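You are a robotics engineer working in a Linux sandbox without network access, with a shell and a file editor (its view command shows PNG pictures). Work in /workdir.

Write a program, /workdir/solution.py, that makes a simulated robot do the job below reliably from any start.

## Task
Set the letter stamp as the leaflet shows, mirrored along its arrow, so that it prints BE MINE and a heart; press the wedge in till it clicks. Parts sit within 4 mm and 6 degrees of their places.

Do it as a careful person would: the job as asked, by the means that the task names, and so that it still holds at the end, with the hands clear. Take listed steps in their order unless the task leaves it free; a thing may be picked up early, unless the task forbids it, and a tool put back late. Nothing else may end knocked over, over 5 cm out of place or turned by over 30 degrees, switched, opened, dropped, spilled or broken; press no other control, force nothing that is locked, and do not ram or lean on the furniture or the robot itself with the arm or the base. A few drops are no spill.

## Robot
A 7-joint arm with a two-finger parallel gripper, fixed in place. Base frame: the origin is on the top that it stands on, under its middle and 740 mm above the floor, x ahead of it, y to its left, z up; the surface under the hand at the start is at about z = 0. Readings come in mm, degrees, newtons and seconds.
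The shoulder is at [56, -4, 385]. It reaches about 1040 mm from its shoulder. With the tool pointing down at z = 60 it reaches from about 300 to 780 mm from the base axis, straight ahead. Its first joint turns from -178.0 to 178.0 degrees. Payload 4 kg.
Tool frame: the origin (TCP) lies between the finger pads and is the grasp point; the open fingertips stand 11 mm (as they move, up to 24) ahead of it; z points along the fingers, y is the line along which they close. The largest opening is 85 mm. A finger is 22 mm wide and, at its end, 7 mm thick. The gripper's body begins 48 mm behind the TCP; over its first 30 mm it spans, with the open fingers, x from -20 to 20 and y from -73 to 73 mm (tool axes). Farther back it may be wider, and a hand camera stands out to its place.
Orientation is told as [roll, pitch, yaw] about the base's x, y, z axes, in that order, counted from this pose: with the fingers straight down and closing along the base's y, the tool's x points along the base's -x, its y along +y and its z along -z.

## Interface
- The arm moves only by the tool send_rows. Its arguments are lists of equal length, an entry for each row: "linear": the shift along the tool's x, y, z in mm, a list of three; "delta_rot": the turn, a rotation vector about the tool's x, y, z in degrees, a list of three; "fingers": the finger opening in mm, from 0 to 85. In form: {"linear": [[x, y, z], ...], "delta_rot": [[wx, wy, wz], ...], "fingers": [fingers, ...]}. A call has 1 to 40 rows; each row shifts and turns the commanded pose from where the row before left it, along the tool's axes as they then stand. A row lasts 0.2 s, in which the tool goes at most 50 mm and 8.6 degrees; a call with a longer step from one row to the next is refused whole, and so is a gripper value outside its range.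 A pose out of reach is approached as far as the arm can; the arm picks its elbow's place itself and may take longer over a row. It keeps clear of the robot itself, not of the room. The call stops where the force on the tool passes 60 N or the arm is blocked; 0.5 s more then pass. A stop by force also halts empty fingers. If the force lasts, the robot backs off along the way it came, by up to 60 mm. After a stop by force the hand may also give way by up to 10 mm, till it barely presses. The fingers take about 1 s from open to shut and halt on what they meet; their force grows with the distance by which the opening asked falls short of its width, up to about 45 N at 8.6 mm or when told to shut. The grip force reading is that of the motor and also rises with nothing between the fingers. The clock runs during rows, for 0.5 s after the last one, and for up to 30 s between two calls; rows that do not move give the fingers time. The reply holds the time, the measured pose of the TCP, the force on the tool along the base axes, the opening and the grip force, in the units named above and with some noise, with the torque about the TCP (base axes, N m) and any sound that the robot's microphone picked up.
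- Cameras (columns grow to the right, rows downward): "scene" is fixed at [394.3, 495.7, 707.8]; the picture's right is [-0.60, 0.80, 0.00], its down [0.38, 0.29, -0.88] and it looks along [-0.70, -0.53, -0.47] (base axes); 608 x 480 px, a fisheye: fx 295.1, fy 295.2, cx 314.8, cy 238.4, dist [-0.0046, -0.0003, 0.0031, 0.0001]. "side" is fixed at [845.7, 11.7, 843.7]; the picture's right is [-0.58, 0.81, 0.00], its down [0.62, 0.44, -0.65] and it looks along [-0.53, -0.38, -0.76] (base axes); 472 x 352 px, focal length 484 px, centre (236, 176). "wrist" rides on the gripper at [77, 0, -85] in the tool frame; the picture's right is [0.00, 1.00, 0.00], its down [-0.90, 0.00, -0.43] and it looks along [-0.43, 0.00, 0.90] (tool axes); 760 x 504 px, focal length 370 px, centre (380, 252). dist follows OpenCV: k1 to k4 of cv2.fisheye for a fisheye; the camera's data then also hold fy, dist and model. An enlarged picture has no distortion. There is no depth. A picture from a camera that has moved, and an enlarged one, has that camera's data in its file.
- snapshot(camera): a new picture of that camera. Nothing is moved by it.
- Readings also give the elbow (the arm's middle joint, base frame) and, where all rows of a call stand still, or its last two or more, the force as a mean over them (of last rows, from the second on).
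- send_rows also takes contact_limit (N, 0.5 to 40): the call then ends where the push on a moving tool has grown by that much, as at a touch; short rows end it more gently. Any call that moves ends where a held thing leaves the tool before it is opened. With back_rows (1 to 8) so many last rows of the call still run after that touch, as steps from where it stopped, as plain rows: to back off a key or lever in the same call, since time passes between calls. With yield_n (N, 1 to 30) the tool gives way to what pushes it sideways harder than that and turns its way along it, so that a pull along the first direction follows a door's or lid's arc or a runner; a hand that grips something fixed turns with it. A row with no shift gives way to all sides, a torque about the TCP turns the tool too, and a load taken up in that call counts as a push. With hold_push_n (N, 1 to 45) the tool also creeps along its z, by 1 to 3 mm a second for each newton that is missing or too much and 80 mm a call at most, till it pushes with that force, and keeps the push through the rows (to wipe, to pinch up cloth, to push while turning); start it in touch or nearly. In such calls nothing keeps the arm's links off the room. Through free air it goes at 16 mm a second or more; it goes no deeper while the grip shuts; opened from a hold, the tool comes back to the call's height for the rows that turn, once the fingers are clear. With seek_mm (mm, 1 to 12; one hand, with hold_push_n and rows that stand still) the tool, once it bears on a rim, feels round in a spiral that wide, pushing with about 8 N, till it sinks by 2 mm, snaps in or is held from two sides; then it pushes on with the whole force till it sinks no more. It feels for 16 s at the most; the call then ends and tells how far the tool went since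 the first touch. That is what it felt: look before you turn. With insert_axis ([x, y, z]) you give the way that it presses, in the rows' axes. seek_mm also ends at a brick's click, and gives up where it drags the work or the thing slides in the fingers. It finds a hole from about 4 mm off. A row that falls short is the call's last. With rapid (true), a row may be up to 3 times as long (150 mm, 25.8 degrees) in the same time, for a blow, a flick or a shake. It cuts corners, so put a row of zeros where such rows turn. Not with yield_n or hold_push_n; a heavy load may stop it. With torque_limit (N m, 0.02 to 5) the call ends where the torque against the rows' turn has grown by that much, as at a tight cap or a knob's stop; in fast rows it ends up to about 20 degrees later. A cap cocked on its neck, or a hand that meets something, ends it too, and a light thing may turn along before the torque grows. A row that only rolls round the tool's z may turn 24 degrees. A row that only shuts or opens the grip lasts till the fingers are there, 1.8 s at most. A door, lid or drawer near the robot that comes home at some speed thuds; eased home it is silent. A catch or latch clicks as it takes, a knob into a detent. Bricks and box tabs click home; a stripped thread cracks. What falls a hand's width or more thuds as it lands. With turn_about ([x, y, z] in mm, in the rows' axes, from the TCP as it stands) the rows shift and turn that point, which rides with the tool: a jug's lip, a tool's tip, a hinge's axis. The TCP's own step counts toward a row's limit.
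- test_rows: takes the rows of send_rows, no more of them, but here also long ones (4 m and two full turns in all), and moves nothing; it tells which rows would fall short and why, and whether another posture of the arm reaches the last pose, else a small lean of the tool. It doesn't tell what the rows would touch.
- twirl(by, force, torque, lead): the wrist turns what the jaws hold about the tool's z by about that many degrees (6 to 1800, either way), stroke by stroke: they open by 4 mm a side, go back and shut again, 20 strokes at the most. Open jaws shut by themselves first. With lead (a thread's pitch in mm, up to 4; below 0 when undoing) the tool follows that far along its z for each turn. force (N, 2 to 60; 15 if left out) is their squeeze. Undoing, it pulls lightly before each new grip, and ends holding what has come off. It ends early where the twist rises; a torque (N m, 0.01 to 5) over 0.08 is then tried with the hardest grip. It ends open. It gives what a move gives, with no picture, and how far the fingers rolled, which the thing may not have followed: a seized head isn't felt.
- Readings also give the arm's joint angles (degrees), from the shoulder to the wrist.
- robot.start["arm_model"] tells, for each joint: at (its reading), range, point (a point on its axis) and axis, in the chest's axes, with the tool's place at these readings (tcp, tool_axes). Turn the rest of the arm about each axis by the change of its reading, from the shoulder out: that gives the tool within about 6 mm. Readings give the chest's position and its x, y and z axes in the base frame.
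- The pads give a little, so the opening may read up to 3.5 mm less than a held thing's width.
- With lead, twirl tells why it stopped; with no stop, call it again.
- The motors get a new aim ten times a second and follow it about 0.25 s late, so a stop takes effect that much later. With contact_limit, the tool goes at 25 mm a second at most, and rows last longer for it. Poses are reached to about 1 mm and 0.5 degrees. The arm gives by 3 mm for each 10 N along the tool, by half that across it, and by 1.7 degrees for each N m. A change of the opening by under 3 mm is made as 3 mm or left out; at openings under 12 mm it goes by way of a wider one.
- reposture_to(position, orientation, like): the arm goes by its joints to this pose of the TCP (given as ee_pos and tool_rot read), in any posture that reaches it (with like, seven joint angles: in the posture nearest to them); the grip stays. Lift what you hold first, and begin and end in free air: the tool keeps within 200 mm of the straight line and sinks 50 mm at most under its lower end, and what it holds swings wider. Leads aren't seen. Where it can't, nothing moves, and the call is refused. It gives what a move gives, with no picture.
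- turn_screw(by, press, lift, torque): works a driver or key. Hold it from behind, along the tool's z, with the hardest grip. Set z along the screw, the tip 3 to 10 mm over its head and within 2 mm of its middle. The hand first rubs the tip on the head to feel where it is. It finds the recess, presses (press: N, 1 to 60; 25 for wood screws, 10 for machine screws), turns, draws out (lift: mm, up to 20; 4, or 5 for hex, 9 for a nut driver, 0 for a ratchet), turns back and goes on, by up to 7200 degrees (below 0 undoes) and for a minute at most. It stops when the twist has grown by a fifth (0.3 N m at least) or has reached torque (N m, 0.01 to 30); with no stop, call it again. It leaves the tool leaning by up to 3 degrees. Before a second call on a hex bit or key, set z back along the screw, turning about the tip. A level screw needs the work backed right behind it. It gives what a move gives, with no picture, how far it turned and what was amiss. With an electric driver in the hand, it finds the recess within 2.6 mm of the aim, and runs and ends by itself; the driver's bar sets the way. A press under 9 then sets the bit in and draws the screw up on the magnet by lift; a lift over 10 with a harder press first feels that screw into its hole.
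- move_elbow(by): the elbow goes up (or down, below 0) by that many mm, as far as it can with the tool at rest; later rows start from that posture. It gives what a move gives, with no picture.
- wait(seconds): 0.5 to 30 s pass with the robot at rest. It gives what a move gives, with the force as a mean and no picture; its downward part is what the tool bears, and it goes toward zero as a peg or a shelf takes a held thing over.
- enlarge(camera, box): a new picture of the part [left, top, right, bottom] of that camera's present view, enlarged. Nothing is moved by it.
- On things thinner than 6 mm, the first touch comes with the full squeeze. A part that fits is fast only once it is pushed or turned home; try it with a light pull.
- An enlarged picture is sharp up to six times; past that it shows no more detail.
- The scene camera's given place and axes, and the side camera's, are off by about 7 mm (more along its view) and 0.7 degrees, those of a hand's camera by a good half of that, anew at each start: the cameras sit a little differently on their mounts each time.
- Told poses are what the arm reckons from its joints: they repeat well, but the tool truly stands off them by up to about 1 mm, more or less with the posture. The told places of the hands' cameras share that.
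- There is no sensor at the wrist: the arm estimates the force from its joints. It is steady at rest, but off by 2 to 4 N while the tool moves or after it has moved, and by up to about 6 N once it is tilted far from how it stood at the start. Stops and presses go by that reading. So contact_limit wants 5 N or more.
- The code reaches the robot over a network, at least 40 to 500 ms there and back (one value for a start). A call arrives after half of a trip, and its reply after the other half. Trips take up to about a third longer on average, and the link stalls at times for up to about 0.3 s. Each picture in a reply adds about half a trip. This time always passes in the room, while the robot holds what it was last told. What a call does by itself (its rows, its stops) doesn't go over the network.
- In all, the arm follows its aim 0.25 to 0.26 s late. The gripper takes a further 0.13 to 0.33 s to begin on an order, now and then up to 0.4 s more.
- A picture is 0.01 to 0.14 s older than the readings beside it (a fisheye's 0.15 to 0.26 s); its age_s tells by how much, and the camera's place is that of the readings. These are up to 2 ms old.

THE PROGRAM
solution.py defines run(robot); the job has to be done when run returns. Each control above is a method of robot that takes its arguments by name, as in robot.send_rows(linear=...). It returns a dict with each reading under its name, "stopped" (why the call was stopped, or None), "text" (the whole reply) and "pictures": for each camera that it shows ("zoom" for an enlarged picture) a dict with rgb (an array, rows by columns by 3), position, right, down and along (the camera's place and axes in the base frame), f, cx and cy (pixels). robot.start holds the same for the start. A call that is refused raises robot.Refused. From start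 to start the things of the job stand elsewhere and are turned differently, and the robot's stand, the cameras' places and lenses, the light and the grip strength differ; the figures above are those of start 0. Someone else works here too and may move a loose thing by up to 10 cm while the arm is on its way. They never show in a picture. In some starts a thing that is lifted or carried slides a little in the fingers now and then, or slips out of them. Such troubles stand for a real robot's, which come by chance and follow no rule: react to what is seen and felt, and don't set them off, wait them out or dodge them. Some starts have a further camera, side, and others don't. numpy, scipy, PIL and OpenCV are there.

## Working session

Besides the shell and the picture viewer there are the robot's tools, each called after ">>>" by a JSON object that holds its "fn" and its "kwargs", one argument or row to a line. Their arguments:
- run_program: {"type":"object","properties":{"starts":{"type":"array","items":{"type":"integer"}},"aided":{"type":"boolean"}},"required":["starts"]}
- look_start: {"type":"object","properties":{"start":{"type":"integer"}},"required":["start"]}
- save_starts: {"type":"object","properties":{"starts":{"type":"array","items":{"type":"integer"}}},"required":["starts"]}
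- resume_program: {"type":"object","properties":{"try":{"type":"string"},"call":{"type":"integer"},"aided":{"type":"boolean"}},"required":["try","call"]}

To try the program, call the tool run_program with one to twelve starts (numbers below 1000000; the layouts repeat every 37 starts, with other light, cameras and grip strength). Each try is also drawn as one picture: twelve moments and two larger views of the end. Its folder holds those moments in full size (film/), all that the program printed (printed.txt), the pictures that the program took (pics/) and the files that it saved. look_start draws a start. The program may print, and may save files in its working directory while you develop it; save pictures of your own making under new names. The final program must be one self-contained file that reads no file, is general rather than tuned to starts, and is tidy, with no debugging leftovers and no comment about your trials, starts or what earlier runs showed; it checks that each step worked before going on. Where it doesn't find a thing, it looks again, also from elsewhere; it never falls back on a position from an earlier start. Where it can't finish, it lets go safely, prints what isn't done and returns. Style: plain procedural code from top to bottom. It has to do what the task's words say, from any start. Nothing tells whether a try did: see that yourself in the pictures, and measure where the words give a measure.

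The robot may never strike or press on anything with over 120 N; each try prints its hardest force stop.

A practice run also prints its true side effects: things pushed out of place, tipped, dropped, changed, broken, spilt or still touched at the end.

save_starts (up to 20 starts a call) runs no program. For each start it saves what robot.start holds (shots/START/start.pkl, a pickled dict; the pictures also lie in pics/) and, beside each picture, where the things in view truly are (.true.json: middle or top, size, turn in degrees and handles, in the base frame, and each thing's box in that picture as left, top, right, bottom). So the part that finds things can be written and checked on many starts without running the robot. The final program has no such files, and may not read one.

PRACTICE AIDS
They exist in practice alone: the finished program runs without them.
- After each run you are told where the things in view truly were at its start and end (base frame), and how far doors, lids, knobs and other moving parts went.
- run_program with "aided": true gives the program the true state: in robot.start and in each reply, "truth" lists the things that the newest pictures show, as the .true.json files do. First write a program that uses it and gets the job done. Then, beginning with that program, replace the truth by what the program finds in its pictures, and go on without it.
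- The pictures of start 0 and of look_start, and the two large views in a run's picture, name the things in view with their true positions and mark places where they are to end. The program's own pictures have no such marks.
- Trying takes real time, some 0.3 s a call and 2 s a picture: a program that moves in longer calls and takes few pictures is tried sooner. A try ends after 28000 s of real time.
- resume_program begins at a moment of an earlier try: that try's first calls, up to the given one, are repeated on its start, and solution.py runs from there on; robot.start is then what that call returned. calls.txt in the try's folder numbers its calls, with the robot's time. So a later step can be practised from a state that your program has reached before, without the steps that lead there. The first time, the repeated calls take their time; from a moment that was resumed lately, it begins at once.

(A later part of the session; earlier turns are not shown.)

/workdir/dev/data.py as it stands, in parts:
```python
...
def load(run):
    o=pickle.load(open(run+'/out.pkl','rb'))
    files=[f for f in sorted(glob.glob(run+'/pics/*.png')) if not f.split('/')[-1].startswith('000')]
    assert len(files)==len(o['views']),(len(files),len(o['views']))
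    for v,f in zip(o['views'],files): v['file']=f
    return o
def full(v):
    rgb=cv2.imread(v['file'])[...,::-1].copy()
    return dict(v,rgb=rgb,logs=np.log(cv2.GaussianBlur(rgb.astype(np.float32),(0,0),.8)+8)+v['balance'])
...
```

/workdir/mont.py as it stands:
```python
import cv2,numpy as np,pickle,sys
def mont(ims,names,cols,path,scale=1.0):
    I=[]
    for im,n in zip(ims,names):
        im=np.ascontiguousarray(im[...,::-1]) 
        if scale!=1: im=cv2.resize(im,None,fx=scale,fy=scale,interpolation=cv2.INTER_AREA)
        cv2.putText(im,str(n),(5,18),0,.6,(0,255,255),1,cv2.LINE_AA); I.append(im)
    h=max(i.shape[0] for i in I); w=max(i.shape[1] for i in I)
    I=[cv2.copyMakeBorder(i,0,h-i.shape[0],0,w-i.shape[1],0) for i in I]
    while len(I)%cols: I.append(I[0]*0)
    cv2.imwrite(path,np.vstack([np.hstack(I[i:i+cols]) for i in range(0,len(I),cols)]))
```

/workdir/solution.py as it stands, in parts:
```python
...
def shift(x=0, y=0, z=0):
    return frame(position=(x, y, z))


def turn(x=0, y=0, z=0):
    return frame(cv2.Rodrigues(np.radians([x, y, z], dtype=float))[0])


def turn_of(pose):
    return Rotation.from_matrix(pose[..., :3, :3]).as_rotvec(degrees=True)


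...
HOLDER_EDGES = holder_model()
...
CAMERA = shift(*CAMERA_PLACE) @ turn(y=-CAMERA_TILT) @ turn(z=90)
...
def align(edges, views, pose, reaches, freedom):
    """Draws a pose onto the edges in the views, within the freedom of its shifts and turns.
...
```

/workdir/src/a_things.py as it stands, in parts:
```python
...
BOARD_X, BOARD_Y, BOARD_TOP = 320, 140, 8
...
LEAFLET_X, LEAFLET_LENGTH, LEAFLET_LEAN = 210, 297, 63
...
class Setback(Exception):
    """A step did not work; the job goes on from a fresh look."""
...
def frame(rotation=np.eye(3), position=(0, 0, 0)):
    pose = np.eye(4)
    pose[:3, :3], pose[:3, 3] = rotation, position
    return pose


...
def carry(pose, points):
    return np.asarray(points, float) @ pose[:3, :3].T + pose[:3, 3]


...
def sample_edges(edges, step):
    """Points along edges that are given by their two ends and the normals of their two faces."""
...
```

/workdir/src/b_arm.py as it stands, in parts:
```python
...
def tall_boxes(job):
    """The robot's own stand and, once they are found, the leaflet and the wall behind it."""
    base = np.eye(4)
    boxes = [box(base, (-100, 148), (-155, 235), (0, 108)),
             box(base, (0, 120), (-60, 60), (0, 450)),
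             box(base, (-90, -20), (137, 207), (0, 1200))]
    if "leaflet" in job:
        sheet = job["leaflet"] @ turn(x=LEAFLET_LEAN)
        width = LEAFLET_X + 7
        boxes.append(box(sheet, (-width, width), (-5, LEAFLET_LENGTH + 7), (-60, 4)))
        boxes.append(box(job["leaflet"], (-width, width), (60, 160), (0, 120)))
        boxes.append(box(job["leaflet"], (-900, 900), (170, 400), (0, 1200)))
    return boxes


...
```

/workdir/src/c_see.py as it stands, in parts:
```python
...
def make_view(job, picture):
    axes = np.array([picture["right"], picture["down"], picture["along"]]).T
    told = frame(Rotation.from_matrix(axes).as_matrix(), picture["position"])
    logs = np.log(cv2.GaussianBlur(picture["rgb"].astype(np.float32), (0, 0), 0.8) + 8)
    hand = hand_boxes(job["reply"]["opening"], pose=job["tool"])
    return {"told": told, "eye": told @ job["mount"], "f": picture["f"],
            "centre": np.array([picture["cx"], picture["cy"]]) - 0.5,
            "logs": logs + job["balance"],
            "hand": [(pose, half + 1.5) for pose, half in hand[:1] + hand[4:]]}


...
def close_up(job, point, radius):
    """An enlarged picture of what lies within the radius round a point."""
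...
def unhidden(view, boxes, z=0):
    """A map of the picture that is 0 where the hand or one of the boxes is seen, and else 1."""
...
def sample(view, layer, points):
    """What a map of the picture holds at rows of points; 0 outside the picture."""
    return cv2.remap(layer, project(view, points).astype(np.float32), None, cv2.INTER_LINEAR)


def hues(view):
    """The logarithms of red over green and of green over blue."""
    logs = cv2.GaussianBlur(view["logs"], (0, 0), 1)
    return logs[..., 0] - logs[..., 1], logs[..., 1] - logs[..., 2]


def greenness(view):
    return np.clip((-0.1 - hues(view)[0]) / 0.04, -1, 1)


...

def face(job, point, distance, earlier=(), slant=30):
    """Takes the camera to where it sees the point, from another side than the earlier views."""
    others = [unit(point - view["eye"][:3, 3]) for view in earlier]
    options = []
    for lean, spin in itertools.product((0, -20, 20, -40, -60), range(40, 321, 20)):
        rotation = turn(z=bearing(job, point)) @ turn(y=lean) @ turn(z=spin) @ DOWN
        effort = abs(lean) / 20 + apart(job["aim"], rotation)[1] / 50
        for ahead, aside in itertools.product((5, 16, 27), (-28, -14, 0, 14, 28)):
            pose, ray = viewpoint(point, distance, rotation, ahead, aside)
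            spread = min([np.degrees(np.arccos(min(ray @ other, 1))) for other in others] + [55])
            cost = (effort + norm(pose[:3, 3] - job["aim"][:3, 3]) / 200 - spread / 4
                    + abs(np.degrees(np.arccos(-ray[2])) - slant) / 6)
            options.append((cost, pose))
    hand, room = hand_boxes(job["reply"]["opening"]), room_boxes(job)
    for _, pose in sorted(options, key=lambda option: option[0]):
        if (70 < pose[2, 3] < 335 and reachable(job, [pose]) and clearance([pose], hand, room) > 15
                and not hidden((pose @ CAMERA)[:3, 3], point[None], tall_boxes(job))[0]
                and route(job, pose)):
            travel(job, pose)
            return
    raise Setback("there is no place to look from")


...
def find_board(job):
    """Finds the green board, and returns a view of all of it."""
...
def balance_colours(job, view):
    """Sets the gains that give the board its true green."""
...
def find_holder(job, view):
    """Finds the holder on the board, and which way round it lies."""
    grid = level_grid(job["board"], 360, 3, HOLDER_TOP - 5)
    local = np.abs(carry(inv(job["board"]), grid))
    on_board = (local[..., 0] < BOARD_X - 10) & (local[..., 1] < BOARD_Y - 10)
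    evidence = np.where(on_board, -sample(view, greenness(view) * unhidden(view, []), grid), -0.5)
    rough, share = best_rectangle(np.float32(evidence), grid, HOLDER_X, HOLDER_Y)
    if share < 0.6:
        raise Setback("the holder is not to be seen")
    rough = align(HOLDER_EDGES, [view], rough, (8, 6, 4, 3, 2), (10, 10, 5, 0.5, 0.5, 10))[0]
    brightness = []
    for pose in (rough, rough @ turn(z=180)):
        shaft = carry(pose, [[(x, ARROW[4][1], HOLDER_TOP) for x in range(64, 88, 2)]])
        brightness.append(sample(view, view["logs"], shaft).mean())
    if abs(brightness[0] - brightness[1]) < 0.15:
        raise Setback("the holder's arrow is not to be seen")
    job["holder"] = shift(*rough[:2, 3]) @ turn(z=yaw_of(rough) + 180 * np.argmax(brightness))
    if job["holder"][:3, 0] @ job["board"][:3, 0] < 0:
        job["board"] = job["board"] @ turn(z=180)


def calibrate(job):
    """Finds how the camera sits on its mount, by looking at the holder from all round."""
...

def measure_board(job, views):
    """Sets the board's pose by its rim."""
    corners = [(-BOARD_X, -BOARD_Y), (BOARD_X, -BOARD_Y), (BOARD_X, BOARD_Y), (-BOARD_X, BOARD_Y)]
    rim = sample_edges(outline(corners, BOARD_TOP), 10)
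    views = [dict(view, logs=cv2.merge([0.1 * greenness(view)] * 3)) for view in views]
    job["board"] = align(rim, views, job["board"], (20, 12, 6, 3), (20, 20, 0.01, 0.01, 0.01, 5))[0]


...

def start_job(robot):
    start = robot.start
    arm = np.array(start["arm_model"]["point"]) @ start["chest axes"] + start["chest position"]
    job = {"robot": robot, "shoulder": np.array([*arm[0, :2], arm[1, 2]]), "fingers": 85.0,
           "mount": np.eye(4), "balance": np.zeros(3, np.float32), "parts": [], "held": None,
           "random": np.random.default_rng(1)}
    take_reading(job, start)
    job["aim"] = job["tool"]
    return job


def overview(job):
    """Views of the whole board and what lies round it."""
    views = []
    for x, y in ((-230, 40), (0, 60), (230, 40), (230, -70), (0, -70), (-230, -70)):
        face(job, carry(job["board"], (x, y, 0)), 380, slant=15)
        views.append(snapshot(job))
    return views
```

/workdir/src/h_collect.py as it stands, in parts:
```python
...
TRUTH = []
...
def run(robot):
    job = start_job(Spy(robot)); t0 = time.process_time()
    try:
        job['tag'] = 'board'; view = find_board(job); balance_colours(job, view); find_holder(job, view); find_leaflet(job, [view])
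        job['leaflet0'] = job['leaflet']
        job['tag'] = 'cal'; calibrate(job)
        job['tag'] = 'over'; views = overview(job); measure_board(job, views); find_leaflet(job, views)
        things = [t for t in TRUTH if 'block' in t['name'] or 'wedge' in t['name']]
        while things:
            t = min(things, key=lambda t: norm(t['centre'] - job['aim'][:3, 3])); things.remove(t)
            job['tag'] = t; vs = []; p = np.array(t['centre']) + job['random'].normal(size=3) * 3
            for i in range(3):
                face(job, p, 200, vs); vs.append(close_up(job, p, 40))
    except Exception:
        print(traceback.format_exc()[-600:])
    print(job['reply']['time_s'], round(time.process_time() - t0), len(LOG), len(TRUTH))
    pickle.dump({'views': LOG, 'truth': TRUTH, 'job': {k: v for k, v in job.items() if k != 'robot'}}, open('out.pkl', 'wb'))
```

View /workdir/pics/a.png

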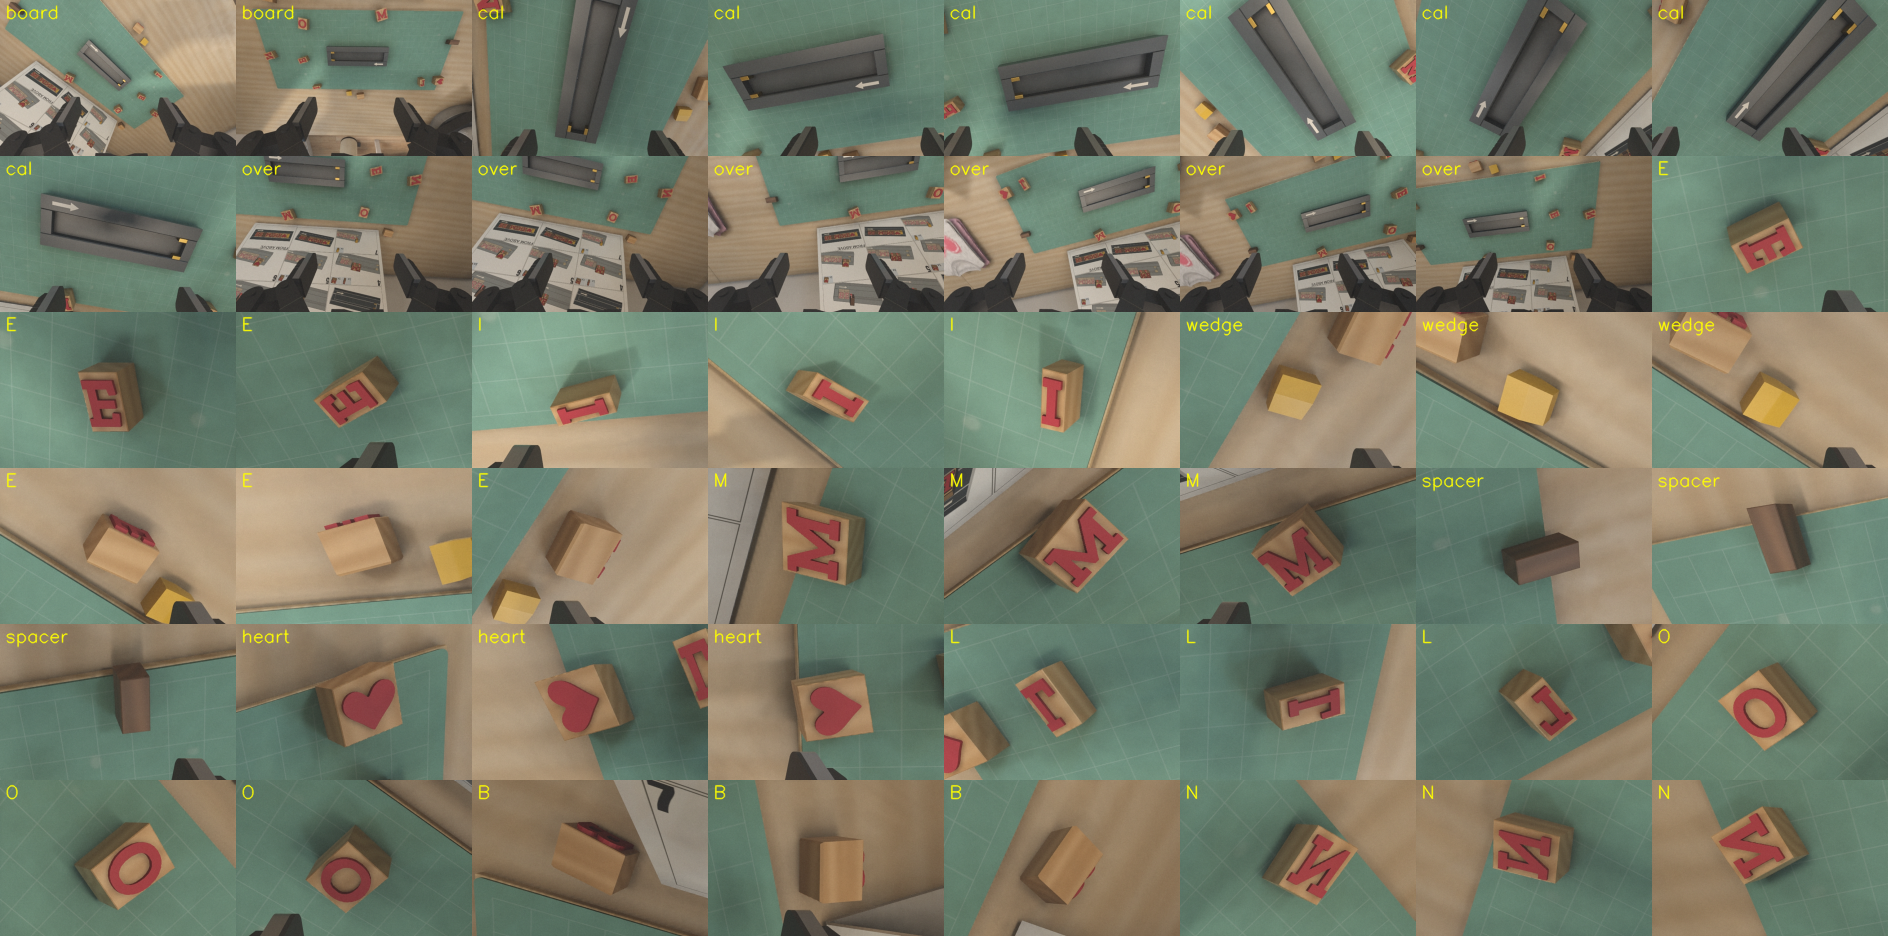

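```bash
cd /workdir && python3 - <<'E'
from solution import *
from dev.data import *
np.set_printoptions(precision=2,suppress=True,linewidth=200)
for run in ('runs/010_start3','runs/010_start20'):
  o=load(run)
  for v in o['views'][::4]:
    print(v['tool'][:3,3].round(),np.round(v['q']).astype(int),(v['told']-v['tool']@CAMERA)[:3,3],turn_of(v['told']@inv(v['tool']@CAMERA)))
E
cat runs/010_start3/pics/002_wrist.json; head -c 1500 runs/010_start3/calls.txt
```

```text
[497. 149. 320.] [ -9  32 -44  90  23  68 141] [ 1.  -0.1 -0.7] [0.08 0.03 0.09]
[614. 163. 131.] [ 22  53  11  77 -11  51 -64] [ 1.12  0.58 -0.43] [0.07 0.04 0.08]
[572.  97. 145.] [-13  54 -42  89  42  54 104] [ 1.04  0.09 -0.36] [0.05 0.09 0.1 ]
[450. -11. 281.] [-35  27 -47 107  23  57  96] [ 0.73  0.42 -0.77] [0.03 0.04 0.09]
[755. 180. 104.] [ 10  79 -24  24  24  79  42] [ 0.43  0.4  -0.8 ] [0.03 0.05 0.08]
[513. 353. 101.] [  44   55   11   78  -13   48 -140] [ 0.99  0.49 -0.7 ] [-0.02  0.04  0.08]
[409. 170. 102.] [ -9  56 -54 117  68  46  82] [ 0.79  0.24 -1.13] [0.03 0.01 0.02]
[692.  40. 108.] [  5  61   3  62  -2  57 -86] [ 0.88  0.43 -0.33] [-0.02 -0.01  0.11]
[ 401. -195.  107.] [-21  40  13 117 -21  24 -96] [ 1.08  0.42 -0.6 ] [0.06 0.04 0.07]
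[418.  20. 105.] [-28  49 -44 123  63  36  56] [ 0.84  0.1  -0.9 ] [0.03 0.04 0.08]
[706. 252. 106.] [ 19  72  -8  38   8  71 -32] [ 0.58  0.29 -0.47] [0.01 0.02 0.06]
[770. 124.  87.] [ -1  65 -22  67  32  33  42] [ 1.08  0.23 -0.56] [ 0.05 -0.02  0.  ]
[452. 312. 320.] [ 32  31 -11  82   6  68 137] [ 1.   0.1 -0.4] [-0.04 -0.04 -0.02]
[515. 121. 131.] [ 37  47  36 102 -38  44 -40] [ 0.69  0.19 -0.63] [ 0.02 -0.11 -0.07]
[470.  56. 145.] [ -6  39 -20 112  22  34 116] [ 0.78 -0.09 -0.77] [ 0.02 -0.06 -0.01]
[348. -59. 282.] [-28   9 -19 123   4  49 113] [ 1.17  0.02 -0.76] [ 0.04 -0.05 -0.03]
[418. 158. 101.] [  6  44 -25 117  39  28  93] [ 0.94  0.24 -0.73] [ 0.04 -0.04 -0.03]
[428.  30.  91.] [ 29  46  36 123 -57  30 -74] [ 0.91  0.24 -0.43] [-0.02 -0.   -0.01]
[643. 152. 110.] [  6  59 -19  70  20  54 129] [ 1.16  0.43 -0.57] [-0.   -0.01 -0.04]
[709. 130. 111.] [13 65  5 52 -5 64 32] [ 0.51 -0.09 -0.76] [ 0.06 -0.1  -0.05]
[703. 192. 111.] [ 26  68  28  49 -28  68 -53] [ 0.46  0.36 -0.57] [ 0.   -0.06 -0.05]
[670. 352. 106.] [  39   76   40   34  -39   78 -125] [ 0.99  0.71 -0.77] [-0.01 -0.04 -0.02]
[ 359. -279.  110.] [-33  41  15 114 -22  28  77] [ 0.88  0.1  -0.7 ] [ 0.02 -0.07 -0.06]
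[ 276. -118.  100.] [  -6   46   32  126  -34   39 -104] [ 0.44  0.16 -0.81] [ 0.07 -0.07 -0.04]
{"position": [421.2, 148.8, 404.5], "right": [-0.0016, 1.0, 0.0015], "down": [0.9028, 0.0008, 0.43], "along": [0.43, 0.002, -0.9028], "f": 369.9, "cx": 380.0, "cy": 252.0, "age_s": 0.04}1 1.2 s send_rows
2 1.3 s snapshot
3 9.3 s send_rows
4 9.5 s snapshot
5 14.1 s send_rows
6 14.2 s enlarge
7 17.4 s send_rows
8 17.5 s enlarge
9 19.9 s send_rows
10 20.0 s enlarge
11 23.2 s send_rows
12 23.3 s enlarge
13 26.4 s send_rows
14 26.6 s enlarge
15 29.0 s send_rows
16 29.1 s enlarge
17 32.2 s send_rows
18 32.4 s enlarge
19 35.0 s send_rows
20 35.2 s snapshot
21 36.7 s send_rows
22 36.8 s snapshot
23 39.8 s send_rows
24 39.9 s snapshot
25 42.1 s send_rows
26 42.2 s snapshot
27 43.9 s send_rows
28 44.0 s snapshot
29 46.8 s send_rows
30 46.9 s snapshot
31 51.6 s send_rows
32 51.8 s enlarge
33 54.7 s send_rows
34 54.8 s enlarge
35 59.6 s send_rows
36 59.7 s enlarge
37 61.4 s send_rows
38 61.6 s enlarge
39 63.9 s send_rows
40 64.0 s enlarge
41 68.2 s send_rows
42 68.3 s enlarge
43 70.4 s send_rows
44 70.5 s enlarge
45 79.2 s send_rows
46 80.5 s send_rows
47 80.6 s enlarge
48 82.8 s send_rows
49 82.9 s enlarge
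50 84.5 s send_rows
51 84.6 s enlarge
52 86.9 s send_rows
53 87.0 s enlarge
54 95.2 s send_rows
55 95.3 s enlarge
56 97.5 s send_rows
57 97.6 s enlarge
58 99.9 s send_rows
59 100.0 s enlarge
60 102.4 s send_rows
61 102.5 s enlarge
62 104.4 s send_rows
63 104.6 s enlarge
64 108.1 s send_rows
65 108.2 s enlarge
66 110.6 s send_rows
67 110.7 s enlarge
68 112.6 s send_rows
69 112.7 s enlarge
70 121.6 s send_rows
71 122.8 s send_rows
72 122.9 s enlarge
73 125.2 s send_rows
74 125.4 s enlarge
75 128.1 s send_rows
76 128.2 s enlarge
77 137.0 s send_rows
78 137.1 s enlarge
7
```

```bash
cd /workdir && cat > dev/caltest.py <<'E'
import sys;sys.path.insert(0,'.')
from solution import *
from dev.data import *
np.set_printoptions(precision=2,suppress=True,linewidth=200)
for run in sys.argv[1:]:
    o=load(run);j=o['job'];V=[full(v) for v in o['views'] if v['tag'] in('cal',)];t=[t for t in o['truth'] if 'holder' in t['name']][0]
    rel=[]
    for v in V:
        v['eye']=v['told']@j['mount'];seen,f=align(HOLDER_EDGES,[v],j['holder'],(3,2,1.5,1,.8),(5,5,5,2,2,2));rel.append(inv(v['eye'])@seen)
    for name in('told','tool'):
        def po(x): return shift(*x[:3])@turn(*x[3:6]),j['holder']@shift(*x[6:9])@turn(z=x[9])
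        def mis(x):
            m,h=po(x);e=[x[:3]/4,x[3:6]/.4,[h[2,3]/.3]]
            for v,r in zip(V,rel):
                b=shift(z=-25)@inv(h)@(v['told'] if name=='told' else v['tool']@CAMERA)@m@r@shift(z=25);e+=[b[:3,3]/.3,turn_of(b)/(.3,.2,.1)]
            return np.concatenate(e)
        r=least_squares(mis,np.zeros(10));m,h=po(r.x);f=r.fun[7:].reshape(-1,6)*[.3,.3,.3,.3,.2,.1]
        print(run[5:],name,round(r.cost,1),f.std(0),f.mean(0)[3:5],'err',h[:2,3]-t['centre'][:2],m[:3,3],turn_of(m))
E
python3 dev/caltest.py runs/010_*
```

```text
010_start10 told 6.6 [0.2  0.17 0.14 0.19 0.05 0.01] [ 0.08 -0.04] err [ 0.92 -0.36] [-2.33 -4.83  1.64] [ 0.09  0.19 -0.05]
010_start10 tool 7.4 [0.19 0.19 0.18 0.19 0.06 0.02] [ 0.07 -0.02] err [-0.05  0.29] [-2.31 -5.    2.31] [ 0.09  0.22 -0.14]
010_start20 told 15.6 [0.24 0.15 0.26 0.37 0.1  0.03] [ 0.18 -0.03] err [ 0.65 -0.27] [-0.72 -3.01  0.46] [-0.67 -0.17  0.08]
010_start20 tool 14.8 [0.16 0.15 0.22 0.39 0.12 0.04] [ 0.14 -0.08] err [-0.44 -0.5 ] [-0.69 -3.18  1.15] [-0.67 -0.23  0.15]
010_start3 told 14.0 [0.25 0.16 0.3  0.27 0.07 0.02] [-0.16 -0.02] err [0.47 1.08] [-2.67  0.14 -7.85] [-0.07  0.12 -0.33]
010_start3 tool 14.3 [0.26 0.21 0.26 0.28 0.09 0.04] [-0.09 -0.03] err [-0.41  0.54] [-2.88  0.03 -7.22] [-0.07  0.18 -0.43]
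```

```bash
cd /workdir && python3 - <<'E'
p='src/c_see.py';s=open(p).read()
s=s.replace('''    axes = np.array([picture["right"], picture["down"], picture["along"]]).T
    told = frame(Rotation.from_matrix(axes).as_matrix(), picture["position"])
''','''    told = job["tool"] @ CAMERA
''')
s=s.replace('''def face(job, point, distance, earlier=(), slant=30):
    """Takes the camera to where it sees the point, from another side than the earlier views."""
''','''def face(job, point, distance, earlier=(), slant=30, side=None):
    """Takes the camera to where it sees the point, slanted by about that much from the vertical.

    It looks from another direction than the earlier views did, or from the side that is given.
    """
''')
s=s.replace('''                    + abs(np.degrees(np.arccos(-ray[2])) - slant) / 6)
''','''                    + abs(np.degrees(np.arccos(-ray[2])) - slant) / 6
                    + (0 if side is None else 30 * max(ray @ side, -0.8)))
''')
a=s.index('def measure_board');b=s.index('def start_job')
s=s[:a]+'''def align_outline(corners, views, layers, pose, reaches):
    """Draws a level pose onto the borders in the views' maps."""
    edges = sample_edges([(start, end, [(0, 0, 1)] * 2) for start, end in zip(corners, corners[1:])], 8)
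    views = [dict(view, logs=cv2.merge([0.1 * layer] * 3)) for view, layer in zip(views, layers)]
    return align(edges, views, pose, reaches, (20, 20, 0.01, 0.01, 0.01, 5))[0]


def measure_board(job, views):
    rim = [(x * BOARD_X, y * BOARD_Y, BOARD_TOP)
           for x, y in ((-1, -1), (1, -1), (1, 1), (-1, 1), (-1, -1))]
    greens = [greenness(view) for view in views]
    job["board"] = align_outline(rim, views, greens, job["board"], (20, 12, 6, 3))


def find_leaflet(job, views):
    """Finds the foot of the leaflet, where its white margin meets the table."""
    lean = turn(x=LEAFLET_LEAN)
    foot = np.linspace(-LEAFLET_X + 5, LEAFLET_X - 5, 24)
    paper = [(x, 6, 0) for x in foot]
    table = [(x, -6, 0) for x in foot]
    for side, height in itertools.product((-1, 1), np.linspace(8, 70, 8)):
        paper.append((side * (LEAFLET_X - 6), height, 0))
        table.append((side * (LEAFLET_X + 6), height, 0))
    points = carry(lean, paper + table)
    signs = np.repeat([1, -1], len(paper)) / len(paper)
    shifts = np.array(list(itertools.product(range(-260, 261, 4), range(120, 261, 3), [0])))
    whites = [np.clip((0.2 - np.abs(hues(view)).sum(0)) / 0.1, -1, 1) for view in views]
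    layers = [white * unhidden(view, []) for view, white in zip(views, whites)]
    best = (0.5, None)
    for yaw in range(-12, 13):
        placed = carry(job["board"], carry(turn(z=yaw), points) + shifts[:, None])
        seen = sum(sample(view, layer, placed) for view, layer in zip(views, layers))
        scores = np.clip(seen / 2, -1, 1) @ signs
        if scores.max() > best[0]:
            best = scores.max(), job["board"] @ shift(*shifts[scores.argmax()]) @ turn(z=yaw)
    if best[1] is None:
        raise Setback("the leaflet is not to be seen")
    rim = carry(lean, [(x * LEAFLET_X, y, 0) for x, y in ((-1, 80), (-1, 1), (1, 1), (1, 80))])
    job["leaflet"] = align_outline(rim, views, whites, best[1], (8, 5, 3))
    job["leaflet_width"] = LEAFLET_X + 6


'''+s[b:]
s=s.replace('''        job["board"] = job["board"] @ turn(z=180)
''','''        job["board"] = job["board"] @ turn(z=180)
    if "leaflet" not in job:
        job["leaflet"], job["leaflet_width"] = job["board"] @ shift(y=BOARD_Y), 500
''')
s=s.replace("((-230, 40), (0, 60), (230, 40), (230, -70), (0, -70), (-230, -70))","((-240, 80), (0, 80), (240, 80), (240, -100), (0, -100), (-240, -100))")
open(p,'w').write(s)
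p='src/b_arm.py';s=open(p).read()
s=s.replace("width = LEAFLET_X + 7","width = job[\"leaflet_width\"]")
open(p,'w').write(s)
p='src/h_collect.py';s=open(p).read()
a=s.index("        job['tag'] = 'board'");b=s.index("        things = ")
s=s[:a]+'''        job['tag'] = 'board'; view = find_board(job); balance_colours(job, view); find_holder(job, view)
        job['tag'] = 'over'; views = overview(job); find_leaflet(job, views)
        job['leaflet0'] = job['leaflet']
        job['tag'] = 'cal'; calibrate(job)
        for v in views: v['eye'] = v['told'] @ job['mount']
        measure_board(job, views); find_leaflet(job, views)
'''+s[b:]
s=s.replace("things = [t for t in TRUTH if 'block' in t['name'] or 'wedge' in t['name']]","""things = [t for t in TRUTH if 'block' in t['name'] or 'wedge' in t['name']]
        things = [t for t in things if t['tilt'] or t['foot_top_z'][0] < 5 or 'letter' not in t['name'] or ' n ' in t['name'] or job['random'].random() < .3]""")
s=s.replace("""                face(job, p, 200, vs); vs.append(close_up(job, p, 40))
""","""                face(job, p, 200, vs); vs.append(close_up(job, p, 40))
            if t['tilt'] > 60 and 'letter' in t['name']:
                for sg in (1, -1):
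                    face(job, p, 200, slant=50, side=sg * turn(z=t['yaw'])[:3, 0]); close_up(job, p, 40)
""")
open(p,'w').write(s)
E
cat src/a_things.py src/b_arm.py src/c_see.py src/h_collect.py > solution.py
```

```text
(no output)
```

>>> {"fn": "run_program", "kwargs": {
  "starts": [3,4,8,10,16,21,23,31],
  "aided": true
}}

```text
start 3: the program ran to its end; ended at 161 s after 86 calls; force stops 0; side effects: none; picture: runs/011_start3/film.png
truly, at the start (base frame, mm): letter b block middle [865.0, 166.0, 11.0], turned -56.0 degrees; letter e block middle [431.0, 211.0, 9.0], turned -118.0 degrees; dark spacer block middle [381.0, -151.0, 18.0], turned 133.0 degrees; letter m block middle [605.0, -33.0, 20.0], turned -118.0 degrees; letter i block middle [587.0, 297.0, 20.0], turned 145.0 degrees; letter n block middle [774.0, 312.0, 20.0], turned 149.0 degrees; letter e block middle [686.0, 245.0, 20.0], turned 152.0 degrees; heart block middle [285.0, -50.0, 20.0], turned 142.0 degrees; yellow wedge middle [473.0, 236.0, 6.0], turned 53.0 degrees; stamp holder middle [563.0, 103.0, 17.0], turned -135.0 degrees; green project board middle [564.0, 105.0, 4.0], turned -135.0 degrees; letter l block middle [324.0, -1.0, 20.0], turned -123.0 degrees; letter o block middle [752.0, 150.0, 20.0], turned -145.0 degrees; letter stamp leaflet middle [760.0, -70.0, 133.0], turned -135.0 degrees
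truly, at the end (base frame, mm): letter b block middle [865.0, 166.0, 11.0], turned -56.0 degrees; letter e block middle [431.0, 211.0, 9.0], turned -118.0 degrees; dark spacer block middle [381.0, -151.0, 18.0], turned 133.0 degrees; letter m block middle [605.0, -33.0, 20.0], turned -118.0 degrees; letter i block middle [587.0, 297.0, 20.0], turned 145.0 degrees; letter n block middle [774.0, 312.0, 20.0], turned 149.0 degrees; letter e block middle [686.0, 245.0, 20.0], turned 152.0 degrees; heart block middle [285.0, -50.0, 20.0], turned 142.0 degrees; yellow wedge middle [473.0, 236.0, 6.0], turned 53.0 degrees; letter l block middle [324.0, -1.0, 20.0], turned -123.0 degrees; folded white t-shirt middle [169.0, -342.0, 31.0], turned -134.0 degrees; folded pink t-shirt middle [174.0, -342.0, 10.0], turned -136.0 degrees; stamp holder middle [563.0, 103.0, 17.0], turned -135.0 degrees; green project board middle [564.0, 105.0, 4.0], turned -135.0 degrees; letter stamp leaflet middle [760.0, -70.0, 133.0], turned -135.0 degrees
161.2 11 43 16

start 4: the program ran to its end; ended at 130 s after 73 calls; force stops 0; side effects: none; picture: runs/011_start4/film.png
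truly, at the start (base frame, mm): letter b block middle [122.0, 816.0, 17.0], turned -67.0 degrees; letter e block middle [212.0, 466.0, 20.0], turned -84.0 degrees; dark spacer block middle [112.0, 381.0, 7.0], turned 91.0 degrees; letter m block middle [305.0, 433.0, 20.0], turned -143.0 degrees; letter i block middle [154.0, 593.0, 20.0], turned 50.0 degrees; letter n block middle [177.0, 812.0, 20.0], turned -114.0 degrees; letter e block middle [403.0, 440.0, 20.0], turned -33.0 degrees; heart block middle [127.0, 480.0, 18.0], turned -35.0 degrees; yellow wedge middle [203.0, 600.0, 14.0], turned 18.0 degrees; stamp holder middle [275.0, 571.0, 17.0], turned -90.0 degrees; letter l block middle [180.0, 328.0, 20.0], turned -78.0 degrees; green project board middle [275.0, 573.0, 4.0], turned -90.0 degrees; letter stamp leaflet middle [537.0, 573.0, 133.0], turned -90.0 degrees
truly, at the end (base frame, mm): letter b block middle [122.0, 816.0, 17.0], turned -67.0 degrees; letter e block middle [212.0, 466.0, 20.0], turned -84.0 degrees; dark spacer block middle [112.0, 381.0, 7.0], turned 91.0 degrees; letter m block middle [305.0, 433.0, 20.0], turned -143.0 degrees; letter i block middle [154.0, 593.0, 20.0], turned 50.0 degrees; letter n block middle [177.0, 812.0, 20.0], turned -114.0 degrees; letter e block middle [403.0, 440.0, 20.0], turned -33.0 degrees; heart block middle [127.0, 480.0, 18.0], turned -35.0 degrees; yellow wedge middle [203.0, 600.0, 14.0], turned 18.0 degrees; stamp holder middle [275.0, 571.0, 17.0], turned -90.0 degrees; green project board middle [275.0, 573.0, 4.0], turned -90.0 degrees; letter o block middle [375.0, 738.0, 20.0], turned -100.0 degrees; letter stamp leaflet middle [537.0, 573.0, 133.0], turned -90.0 degrees; letter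 l block middle [180.0, 328.0, 20.0], turned -78.0 degrees
129.4 10 36 16

start 8: the program ran to its end; ended at 146 s after 83 calls; force stops 0; side effects: none; picture: runs/011_start8/film.png
truly, at the start (base frame, mm): letter b block middle [511.0, 237.0, 20.0], turned 28.0 degrees; letter e block middle [430.0, 76.0, 20.0], turned -68.0 degrees; dark spacer block middle [350.0, -179.0, 18.0], turned 130.0 degrees; letter m block middle [553.0, -76.0, 20.0], turned 67.0 degrees; letter i block middle [751.0, 311.0, 17.0], turned -37.0 degrees; letter n block middle [527.0, 297.0, 12.0], turned -106.0 degrees; letter e block middle [599.0, 27.0, 20.0], turned 143.0 degrees; heart block middle [264.0, -96.0, 20.0], turned 133.0 degrees; yellow wedge middle [495.0, 165.0, 14.0], turned -164.0 degrees; letter stamp leaflet middle [689.0, -139.0, 133.0], turned -135.0 degrees; stamp holder middle [528.0, 68.0, 17.0], turned -135.0 degrees; letter l block middle [288.0, -37.0, 20.0], turned -123.0 degrees; green project board middle [529.0, 69.0, 4.0], turned -135.0 degrees
truly, at the end (base frame, mm): letter b block middle [511.0, 237.0, 20.0], turned 28.0 degrees; letter e block middle [430.0, 76.0, 20.0], turned -68.0 degrees; dark spacer block middle [350.0, -179.0, 18.0], turned 130.0 degrees; letter m block middle [553.0, -76.0, 20.0], turned 67.0 degrees; letter i block middle [751.0, 311.0, 17.0], turned -37.0 degrees; letter n block middle [527.0, 297.0, 12.0], turned -106.0 degrees; letter e block middle [659.0, 56.0, 20.0], turned 143.0 degrees; heart block middle [264.0, -96.0, 20.0], turned 133.0 degrees; yellow wedge middle [495.0, 165.0, 14.0], turned -164.0 degrees; letter o block middle [716.0, 115.0, 20.0], turned -145.0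 degrees; stamp holder middle [528.0, 68.0, 17.0], turned -135.0 degrees; green project board middle [529.0, 69.0, 4.0], turned -135.0 degrees; letter stamp leaflet middle [689.0, -139.0, 133.0], turned -135.0 degrees; letter l block middle [288.0, -37.0, 20.0], turned -123.0 degrees
146.1 10 41 17

start 10: the program ran to its end; ended at 123 s after 72 calls; force stops 0; side effects: none; picture: runs/011_start10/film.png
truly, at the start (base frame, mm): letter b block middle [235.0, 727.0, 20.0], turned -170.0 degrees; letter e block middle [226.0, 214.0, 20.0], turned 37.0 degrees; dark spacer block middle [207.0, 334.0, 18.0], turned 34.0 degrees; letter m block middle [422.0, 573.0, 20.0], turned -107.0 degrees; letter i block middle [186.0, 651.0, 20.0], turned -176.0 degrees; letter n block middle [446.0, 829.0, 20.0], turned -97.0 degrees; letter e block middle [452.0, 455.0, 20.0], turned -128.0 degrees; heart block middle [450.0, 205.0, 20.0], turned 26.0 degrees; yellow wedge middle [181.0, 718.0, 13.0], turned -166.0 degrees; letter stamp leaflet middle [591.0, 487.0, 133.0], turned -89.0 degrees; letter l block middle [230.0, 278.0, 20.0], turned -78.0 degrees
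truly, at the end (base frame, mm): letter b block middle [235.0, 727.0, 20.0], turned -170.0 degrees; letter e block middle [226.0, 214.0, 20.0], turned 37.0 degrees; dark spacer block middle [207.0, 334.0, 18.0], turned 34.0 degrees; letter m block middle [422.0, 573.0, 20.0], turned -107.0 degrees; letter i block middle [186.0, 651.0, 20.0], turned -176.0 degrees; letter n block middle [446.0, 829.0, 20.0], turned -97.0 degrees; letter e block middle [452.0, 455.0, 20.0], turned -128.0 degrees; heart block middle [450.0, 205.0, 20.0], turned 26.0 degrees; yellow wedge middle [181.0, 718.0, 13.0], turned -166.0 degrees; letter o block middle [425.0, 688.0, 20.0], turned -100.0 degrees; stamp holder middle [325.0, 521.0, 17.0], turned -90.0 degrees; green project board middle [325.0, 523.0, 4.0], turned -90.0 degrees; letter stamp leaflet middle [591.0, 487.0, 133.0], turned -89.0 degrees
123.3 10 36 16

start 16: the program ran to its end; ended at 24 s after 21 calls; force stops 0; side effects: none; picture: runs/011_start16/film.png
truly, at the start (base frame, mm): letter b block middle [425.0, -743.0, 11.0], turned -126.0 degrees; letter e block middle [113.0, -334.0, 20.0], turned -83.0 degrees; dark spacer block middle [-3.0, -248.0, 18.0], turned -111.0 degrees; letter m block middle [86.0, -602.0, 20.0], turned -52.0 degrees; letter i block middle [339.0, -546.0, 20.0], turned -149.0 degrees; letter n block middle [333.0, -756.0, 20.0], turned 21.0 degrees; letter e block middle [151.0, -650.0, 20.0], turned -152.0 degrees; heart block middle [-120.0, -405.0, 20.0], turned 11.0 degrees; yellow wedge middle [247.0, -545.0, 14.0], turned 165.0 degrees; letter l block middle [34.0, -288.0, 20.0], turned 147.0 degrees; stamp holder middle [139.0, -528.0, 17.0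], turned 135.0 degrees; green project board middle [140.0, -529.0, 4.0], turned 135.0 degrees; letter stamp leaflet middle [-21.0, -746.0, 133.0], turned 134.0 degrees; letter o block middle [186.0, -716.0, 20.0], turned 125.0 degrees
truly, at the end (base frame, mm): letter b block middle [425.0, -743.0, 11.0], turned -126.0 degrees; letter e block middle [113.0, -334.0, 20.0], turned -83.0 degrees; dark spacer block middle [-3.0, -248.0, 18.0], turned -111.0 degrees; letter m block middle [86.0, -602.0, 20.0], turned -52.0 degrees; letter i block middle [339.0, -546.0, 20.0], turned -149.0 degrees; letter n block middle [333.0, -756.0, 20.0], turned 21.0 degrees; letter e block middle [151.0, -650.0, 20.0], turned -152.0 degrees; heart block middle [-120.0, -405.0, 20.0], turned 11.0 degrees; yellow wedge middle [247.0, -545.0, 14.0], turned 165.0 degrees; stamp holder middle [139.0, -528.0, 17.0], turned 135.0 degrees; green project board middle [140.0, -529.0, 4.0], turned 135.0 degrees; letter o block middle [186.0, -716.0, 20.0], turned 125.0 degrees; letter stamp leaflet middle [-21.0, -746.0, 133.0], turned 134.0 degrees; letter l block middle [34.0, -288.0, 20.0], turned 147.0 degrees
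Traceback (most recent call last):
  File "solution.py", line 756, in run
    job['tag'] = 'board'; view = find_board(job); balance_colours(job, view); find_holder(job, view)
                                 ~~~~~~~~~~^^^^^
  File "solution.py", line 602, in find_board
    raise Setback("the green board is not to be seen")
<run_path>.Setback: the green board is not to be seen

23.7 3 10 14

start 21: the program ran to its end; ended at 150 s after 74 calls; force stops 0; side effects: none; picture: runs/011_start21/film.png
truly, at the start (base frame, mm): letter b block middle [482.0, 221.0, 20.0], turned 90.0 degrees; letter e block middle [456.0, -159.0, 12.0], turned -121.0 degrees; dark spacer block middle [296.0, 88.0, 18.0], turned 31.0 degrees; letter m block middle [402.0, 6.0, 20.0], turned -29.0 degrees; letter i block middle [645.0, 383.0, 20.0], turned -70.0 degrees; letter n block middle [423.0, 230.0, 20.0], turned -145.0 degrees; letter e block middle [678.0, 105.0, 20.0], turned -161.0 degrees; heart block middle [287.0, -65.0, 20.0], turned -42.0 degrees; yellow wedge middle [661.0, 476.0, 9.0], turned 64.0 degrees; stamp holder middle [528.0, 139.0, 17.0], turned -135.0 degrees; green project board middle [529.0, 140.0, 4.0], turned -135.0 degrees; letter l block middle [289.0, 34.0, 20.0], turned -123.0 degrees; letter o block middle [716.0, 186.0, 20.0], turned -145.0 degrees; letter stamp leaflet middle [739.0, -32.0, 133.0], turned -133.0 degrees
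truly, at the end (base frame, mm): letter b block middle [482.0, 221.0, 20.0], turned 90.0 degrees; letter e block middle [456.0, -159.0, 12.0], turned -121.0 degrees; dark spacer block middle [296.0, 88.0, 18.0], turned 31.0 degrees; letter m block middle [402.0, 6.0, 20.0], turned -29.0 degrees; letter i block middle [645.0, 383.0, 20.0], turned -70.0 degrees; letter n block middle [423.0, 230.0, 20.0], turned -145.0 degrees; letter e block middle [678.0, 105.0, 20.0], turned -161.0 degrees; heart block middle [287.0, -65.0, 20.0], turned -42.0 degrees; yellow wedge middle [661.0, 476.0, 9.0], turned 64.0 degrees; letter o block middle [716.0, 186.0, 20.0], turned -145.0 degrees; stamp holder middle [528.0, 139.0, 17.0], turned -135.0 degrees; green project board middle [529.0, 140.0, 4.0], turned -135.0 degrees
149.2 10 36 15

start 23: the program ran to its end; ended at 187 s after 84 calls; force stops 0; side effects: none; picture: runs/011_start23/film.png
truly, at the start (base frame, mm): letter b block middle [242.0, 756.0, 16.0], turned 168.0 degrees; letter e block middle [278.0, 188.0, 20.0], turned 87.0 degrees; dark spacer block middle [345.0, 181.0, 18.0], turned -28.0 degrees; letter m block middle [450.0, 360.0, 20.0], turned 101.0 degrees; letter i block middle [170.0, 481.0, 6.0], turned 164.0 degrees; letter n block middle [224.0, 684.0, 20.0], turned 154.0 degrees; letter e block middle [434.0, 484.0, 20.0], turned 22.0 degrees; heart block middle [197.0, 271.0, 20.0], turned 45.0 degrees; yellow wedge middle [165.0, 667.0, 6.0], turned 110.0 degrees; letter l block middle [230.0, 178.0, 20.0], turned -78.0 degrees; letter stamp leaflet middle [588.0, 387.0, 133.0], turned -90.0 degrees; stamp holder middle [325.0, 421.0, 17.0], turned -90.0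 degrees; green project board middle [325.0, 423.0, 4.0], turned -90.0 degrees
truly, at the end (base frame, mm): letter b block middle [242.0, 756.0, 16.0], turned 168.0 degrees; letter e block middle [278.0, 188.0, 20.0], turned 87.0 degrees; dark spacer block middle [345.0, 181.0, 18.0], turned -27.0 degrees; letter m block middle [450.0, 360.0, 20.0], turned 101.0 degrees; letter i block middle [170.0, 481.0, 6.0], turned 164.0 degrees; letter n block middle [217.0, 603.0, 20.0], turned 156.0 degrees; letter e block middle [434.0, 484.0, 20.0], turned 22.0 degrees; heart block middle [197.0, 271.0, 20.0], turned 45.0 degrees; yellow wedge middle [165.0, 667.0, 6.0], turned 110.0 degrees; letter o block middle [425.0, 588.0, 20.0], turned -100.0 degrees; stamp holder middle [325.0, 421.0, 17.0], turned -90.0 degrees; green project board middle [325.0, 423.0, 4.0], turned -90.0 degrees
186.5 11 41 16

start 31: the program ran to its end; ended at 170 s after 83 calls; force stops 0; side effects: none; picture: runs/011_start31/film.png
truly, at the start (base frame, mm): letter b block middle [591.0, 267.0, 20.0], turned 17.0 degrees; letter e block middle [271.0, 50.0, 9.0], turned -87.0 degrees; dark spacer block middle [310.0, -14.0, 18.0], turned 31.0 degrees; letter m block middle [527.0, -67.0, 20.0], turned -141.0 degrees; letter i block middle [565.0, 317.0, 17.0], turned -147.0 degrees; letter n block middle [756.0, 246.0, 16.0], turned -40.0 degrees; letter e block middle [629.0, 175.0, 20.0], turned 63.0 degrees; heart block middle [422.0, 119.0, 20.0], turned -135.0 degrees; yellow wedge middle [660.0, 240.0, 14.0], turned -8.0 degrees; stamp holder middle [492.0, 32.0, 17.0], turned -135.0 degrees; green project board middle [494.0, 34.0, 4.0], turned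 -135.0 degrees; letter o block middle [681.0, 80.0, 20.0], turned -145.0 degrees; letter stamp leaflet middle [600.0, -231.0, 133.0], turned -136.0 degrees
truly, at the end (base frame, mm): letter b block middle [591.0, 267.0, 20.0], turned 17.0 degrees; letter e block middle [271.0, 50.0, 9.0], turned -87.0 degrees; dark spacer block middle [310.0, -14.0, 18.0], turned 31.0 degrees; letter m block middle [527.0, -67.0, 20.0], turned -141.0 degrees; letter i block middle [565.0, 317.0, 17.0], turned -147.0 degrees; letter n block middle [756.0, 246.0, 16.0], turned -40.0 degrees; letter e block middle [629.0, 175.0, 20.0], turned 63.0 degrees; heart block middle [422.0, 119.0, 20.0], turned -135.0 degrees; yellow wedge middle [660.0, 240.0, 14.0], turned -8.0 degrees; letter o block middle [681.0, 80.0, 20.0], turned -145.0 degrees; stamp holder middle [492.0, 32.0, 17.0], turned -135.0 degrees; green project board middle [494.0, 34.0, 4.0], turned -135.0 degrees
169.8 11 41 16
```

```bash
cd /workdir && python3 dev/chk.py $(ls -d runs/011_* | grep -v start16); python3 - <<'E'
from solution import *
from dev.data import *
o=load('runs/011_start16')
for v in o['views'][:4]: print(v['tool'][:3,3].round(),v['q'])
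from mont import mont
V=[full(v) for v in o['views']]
W=[full(v) for v in load('runs/011_start21')['views'] if v['tag']=='over']
mont([v['rgb'] for v in V[:2]+W],range(8),4,'pics/a.png',.6)
E
```

```text
011_start10 H [ 0.2 -0.  -0.1] 0.0 B [ 0.4 -1.3 -0.1] L [-3.2 98.9  0.1] [ 1.1 95.1 -0. ] M [-2.5 -4.9  2.3] [ 0.1   0.28 -0.14] rel [ 77.   0. -85.] 0.0 j3 55.4
011_start21 H [ 2.9 -7.1 -0.1] 0.0 B [ 3.9 -8.9 -0. ] L [ 7.1 85.9 -0.7] [35.8 88.6  0.3] M [-0.7 -2.5  1.1] [-0.43 -0.46  0.71] rel [ 77.  -0. -85.] 0.0 j3 45.8
011_start23 H [ 0.8 -0.7 -0. ] 0.0 B [-0.1 -2.1 -0. ] L [ 5.5 87.6 -0.3] [ 1.7 95.  -0.1] M [ 1.1  2.3 10.1] [0.06 0.11 0.3 ] rel [ 77.  -0. -85.] 0.0 j3 55.0
011_start3 H [0.1 0.7 0. ] -0.0 B [-0.5 -1.8  0. ] L [ -2.8 101.2   0. ] [-2.9 96.7 -0.4] M [-2.8  0.1 -7.2] [-0.04  0.19 -0.47] rel [ 77.  -0. -85.] 0.0 j3 53.3
011_start31 H [ 0.6  0.  -0. ] -0.0 B [-1.5 -1.  -0. ] L [-7.5 98.  -0.4] [ 1.6 96.4 -0.3] M [-0.1  1.9 -5.4] [ 0.02 -0.5  -0.27] rel [ 77.   0. -85.] 0.0 j3 60.4
011_start4 H [-0.4  0.1 -1. ] 0.0 B [ 0.6 -1.1 -0.3] L [ 1.2 89.7 -0.2] [ 3.4 91.5 -0.5] M [-4.4  0.1  4.6] [-0.11  0.61 -0.38] rel [ 77.   0. -85.] 0.0 j3 39.7
011_start8 H [ 0.2 -0.8  0.1] -0.0 B [ 0.6 -2.5 -0. ] L [ 2.4 97.4  0.6] [-2.2 94.9  0.5] M [ 2.5 -0.6 -2.5] [ 0.04 -0.1  -0.25] rel [ 77.   0. -85.] 0.0 j3 47.0
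[  52. -421.  320.] [-87.6, 20.1, 5.1, 98.5, -1.9, 61.6, -86.9]
[ 147. -513.  316.] [-105.8, 40.8, -47.5, 77.4, 30.1, 74.5, 102.3]
[ 156. -514.  317.] [-104.6, 41.0, -47.3, 76.9, 30.1, 74.7, 101.5]
[ 156. -504.  317.] [-105.3, 39.8, -47.6, 79.2, 29.6, 73.6, 100.9]
```

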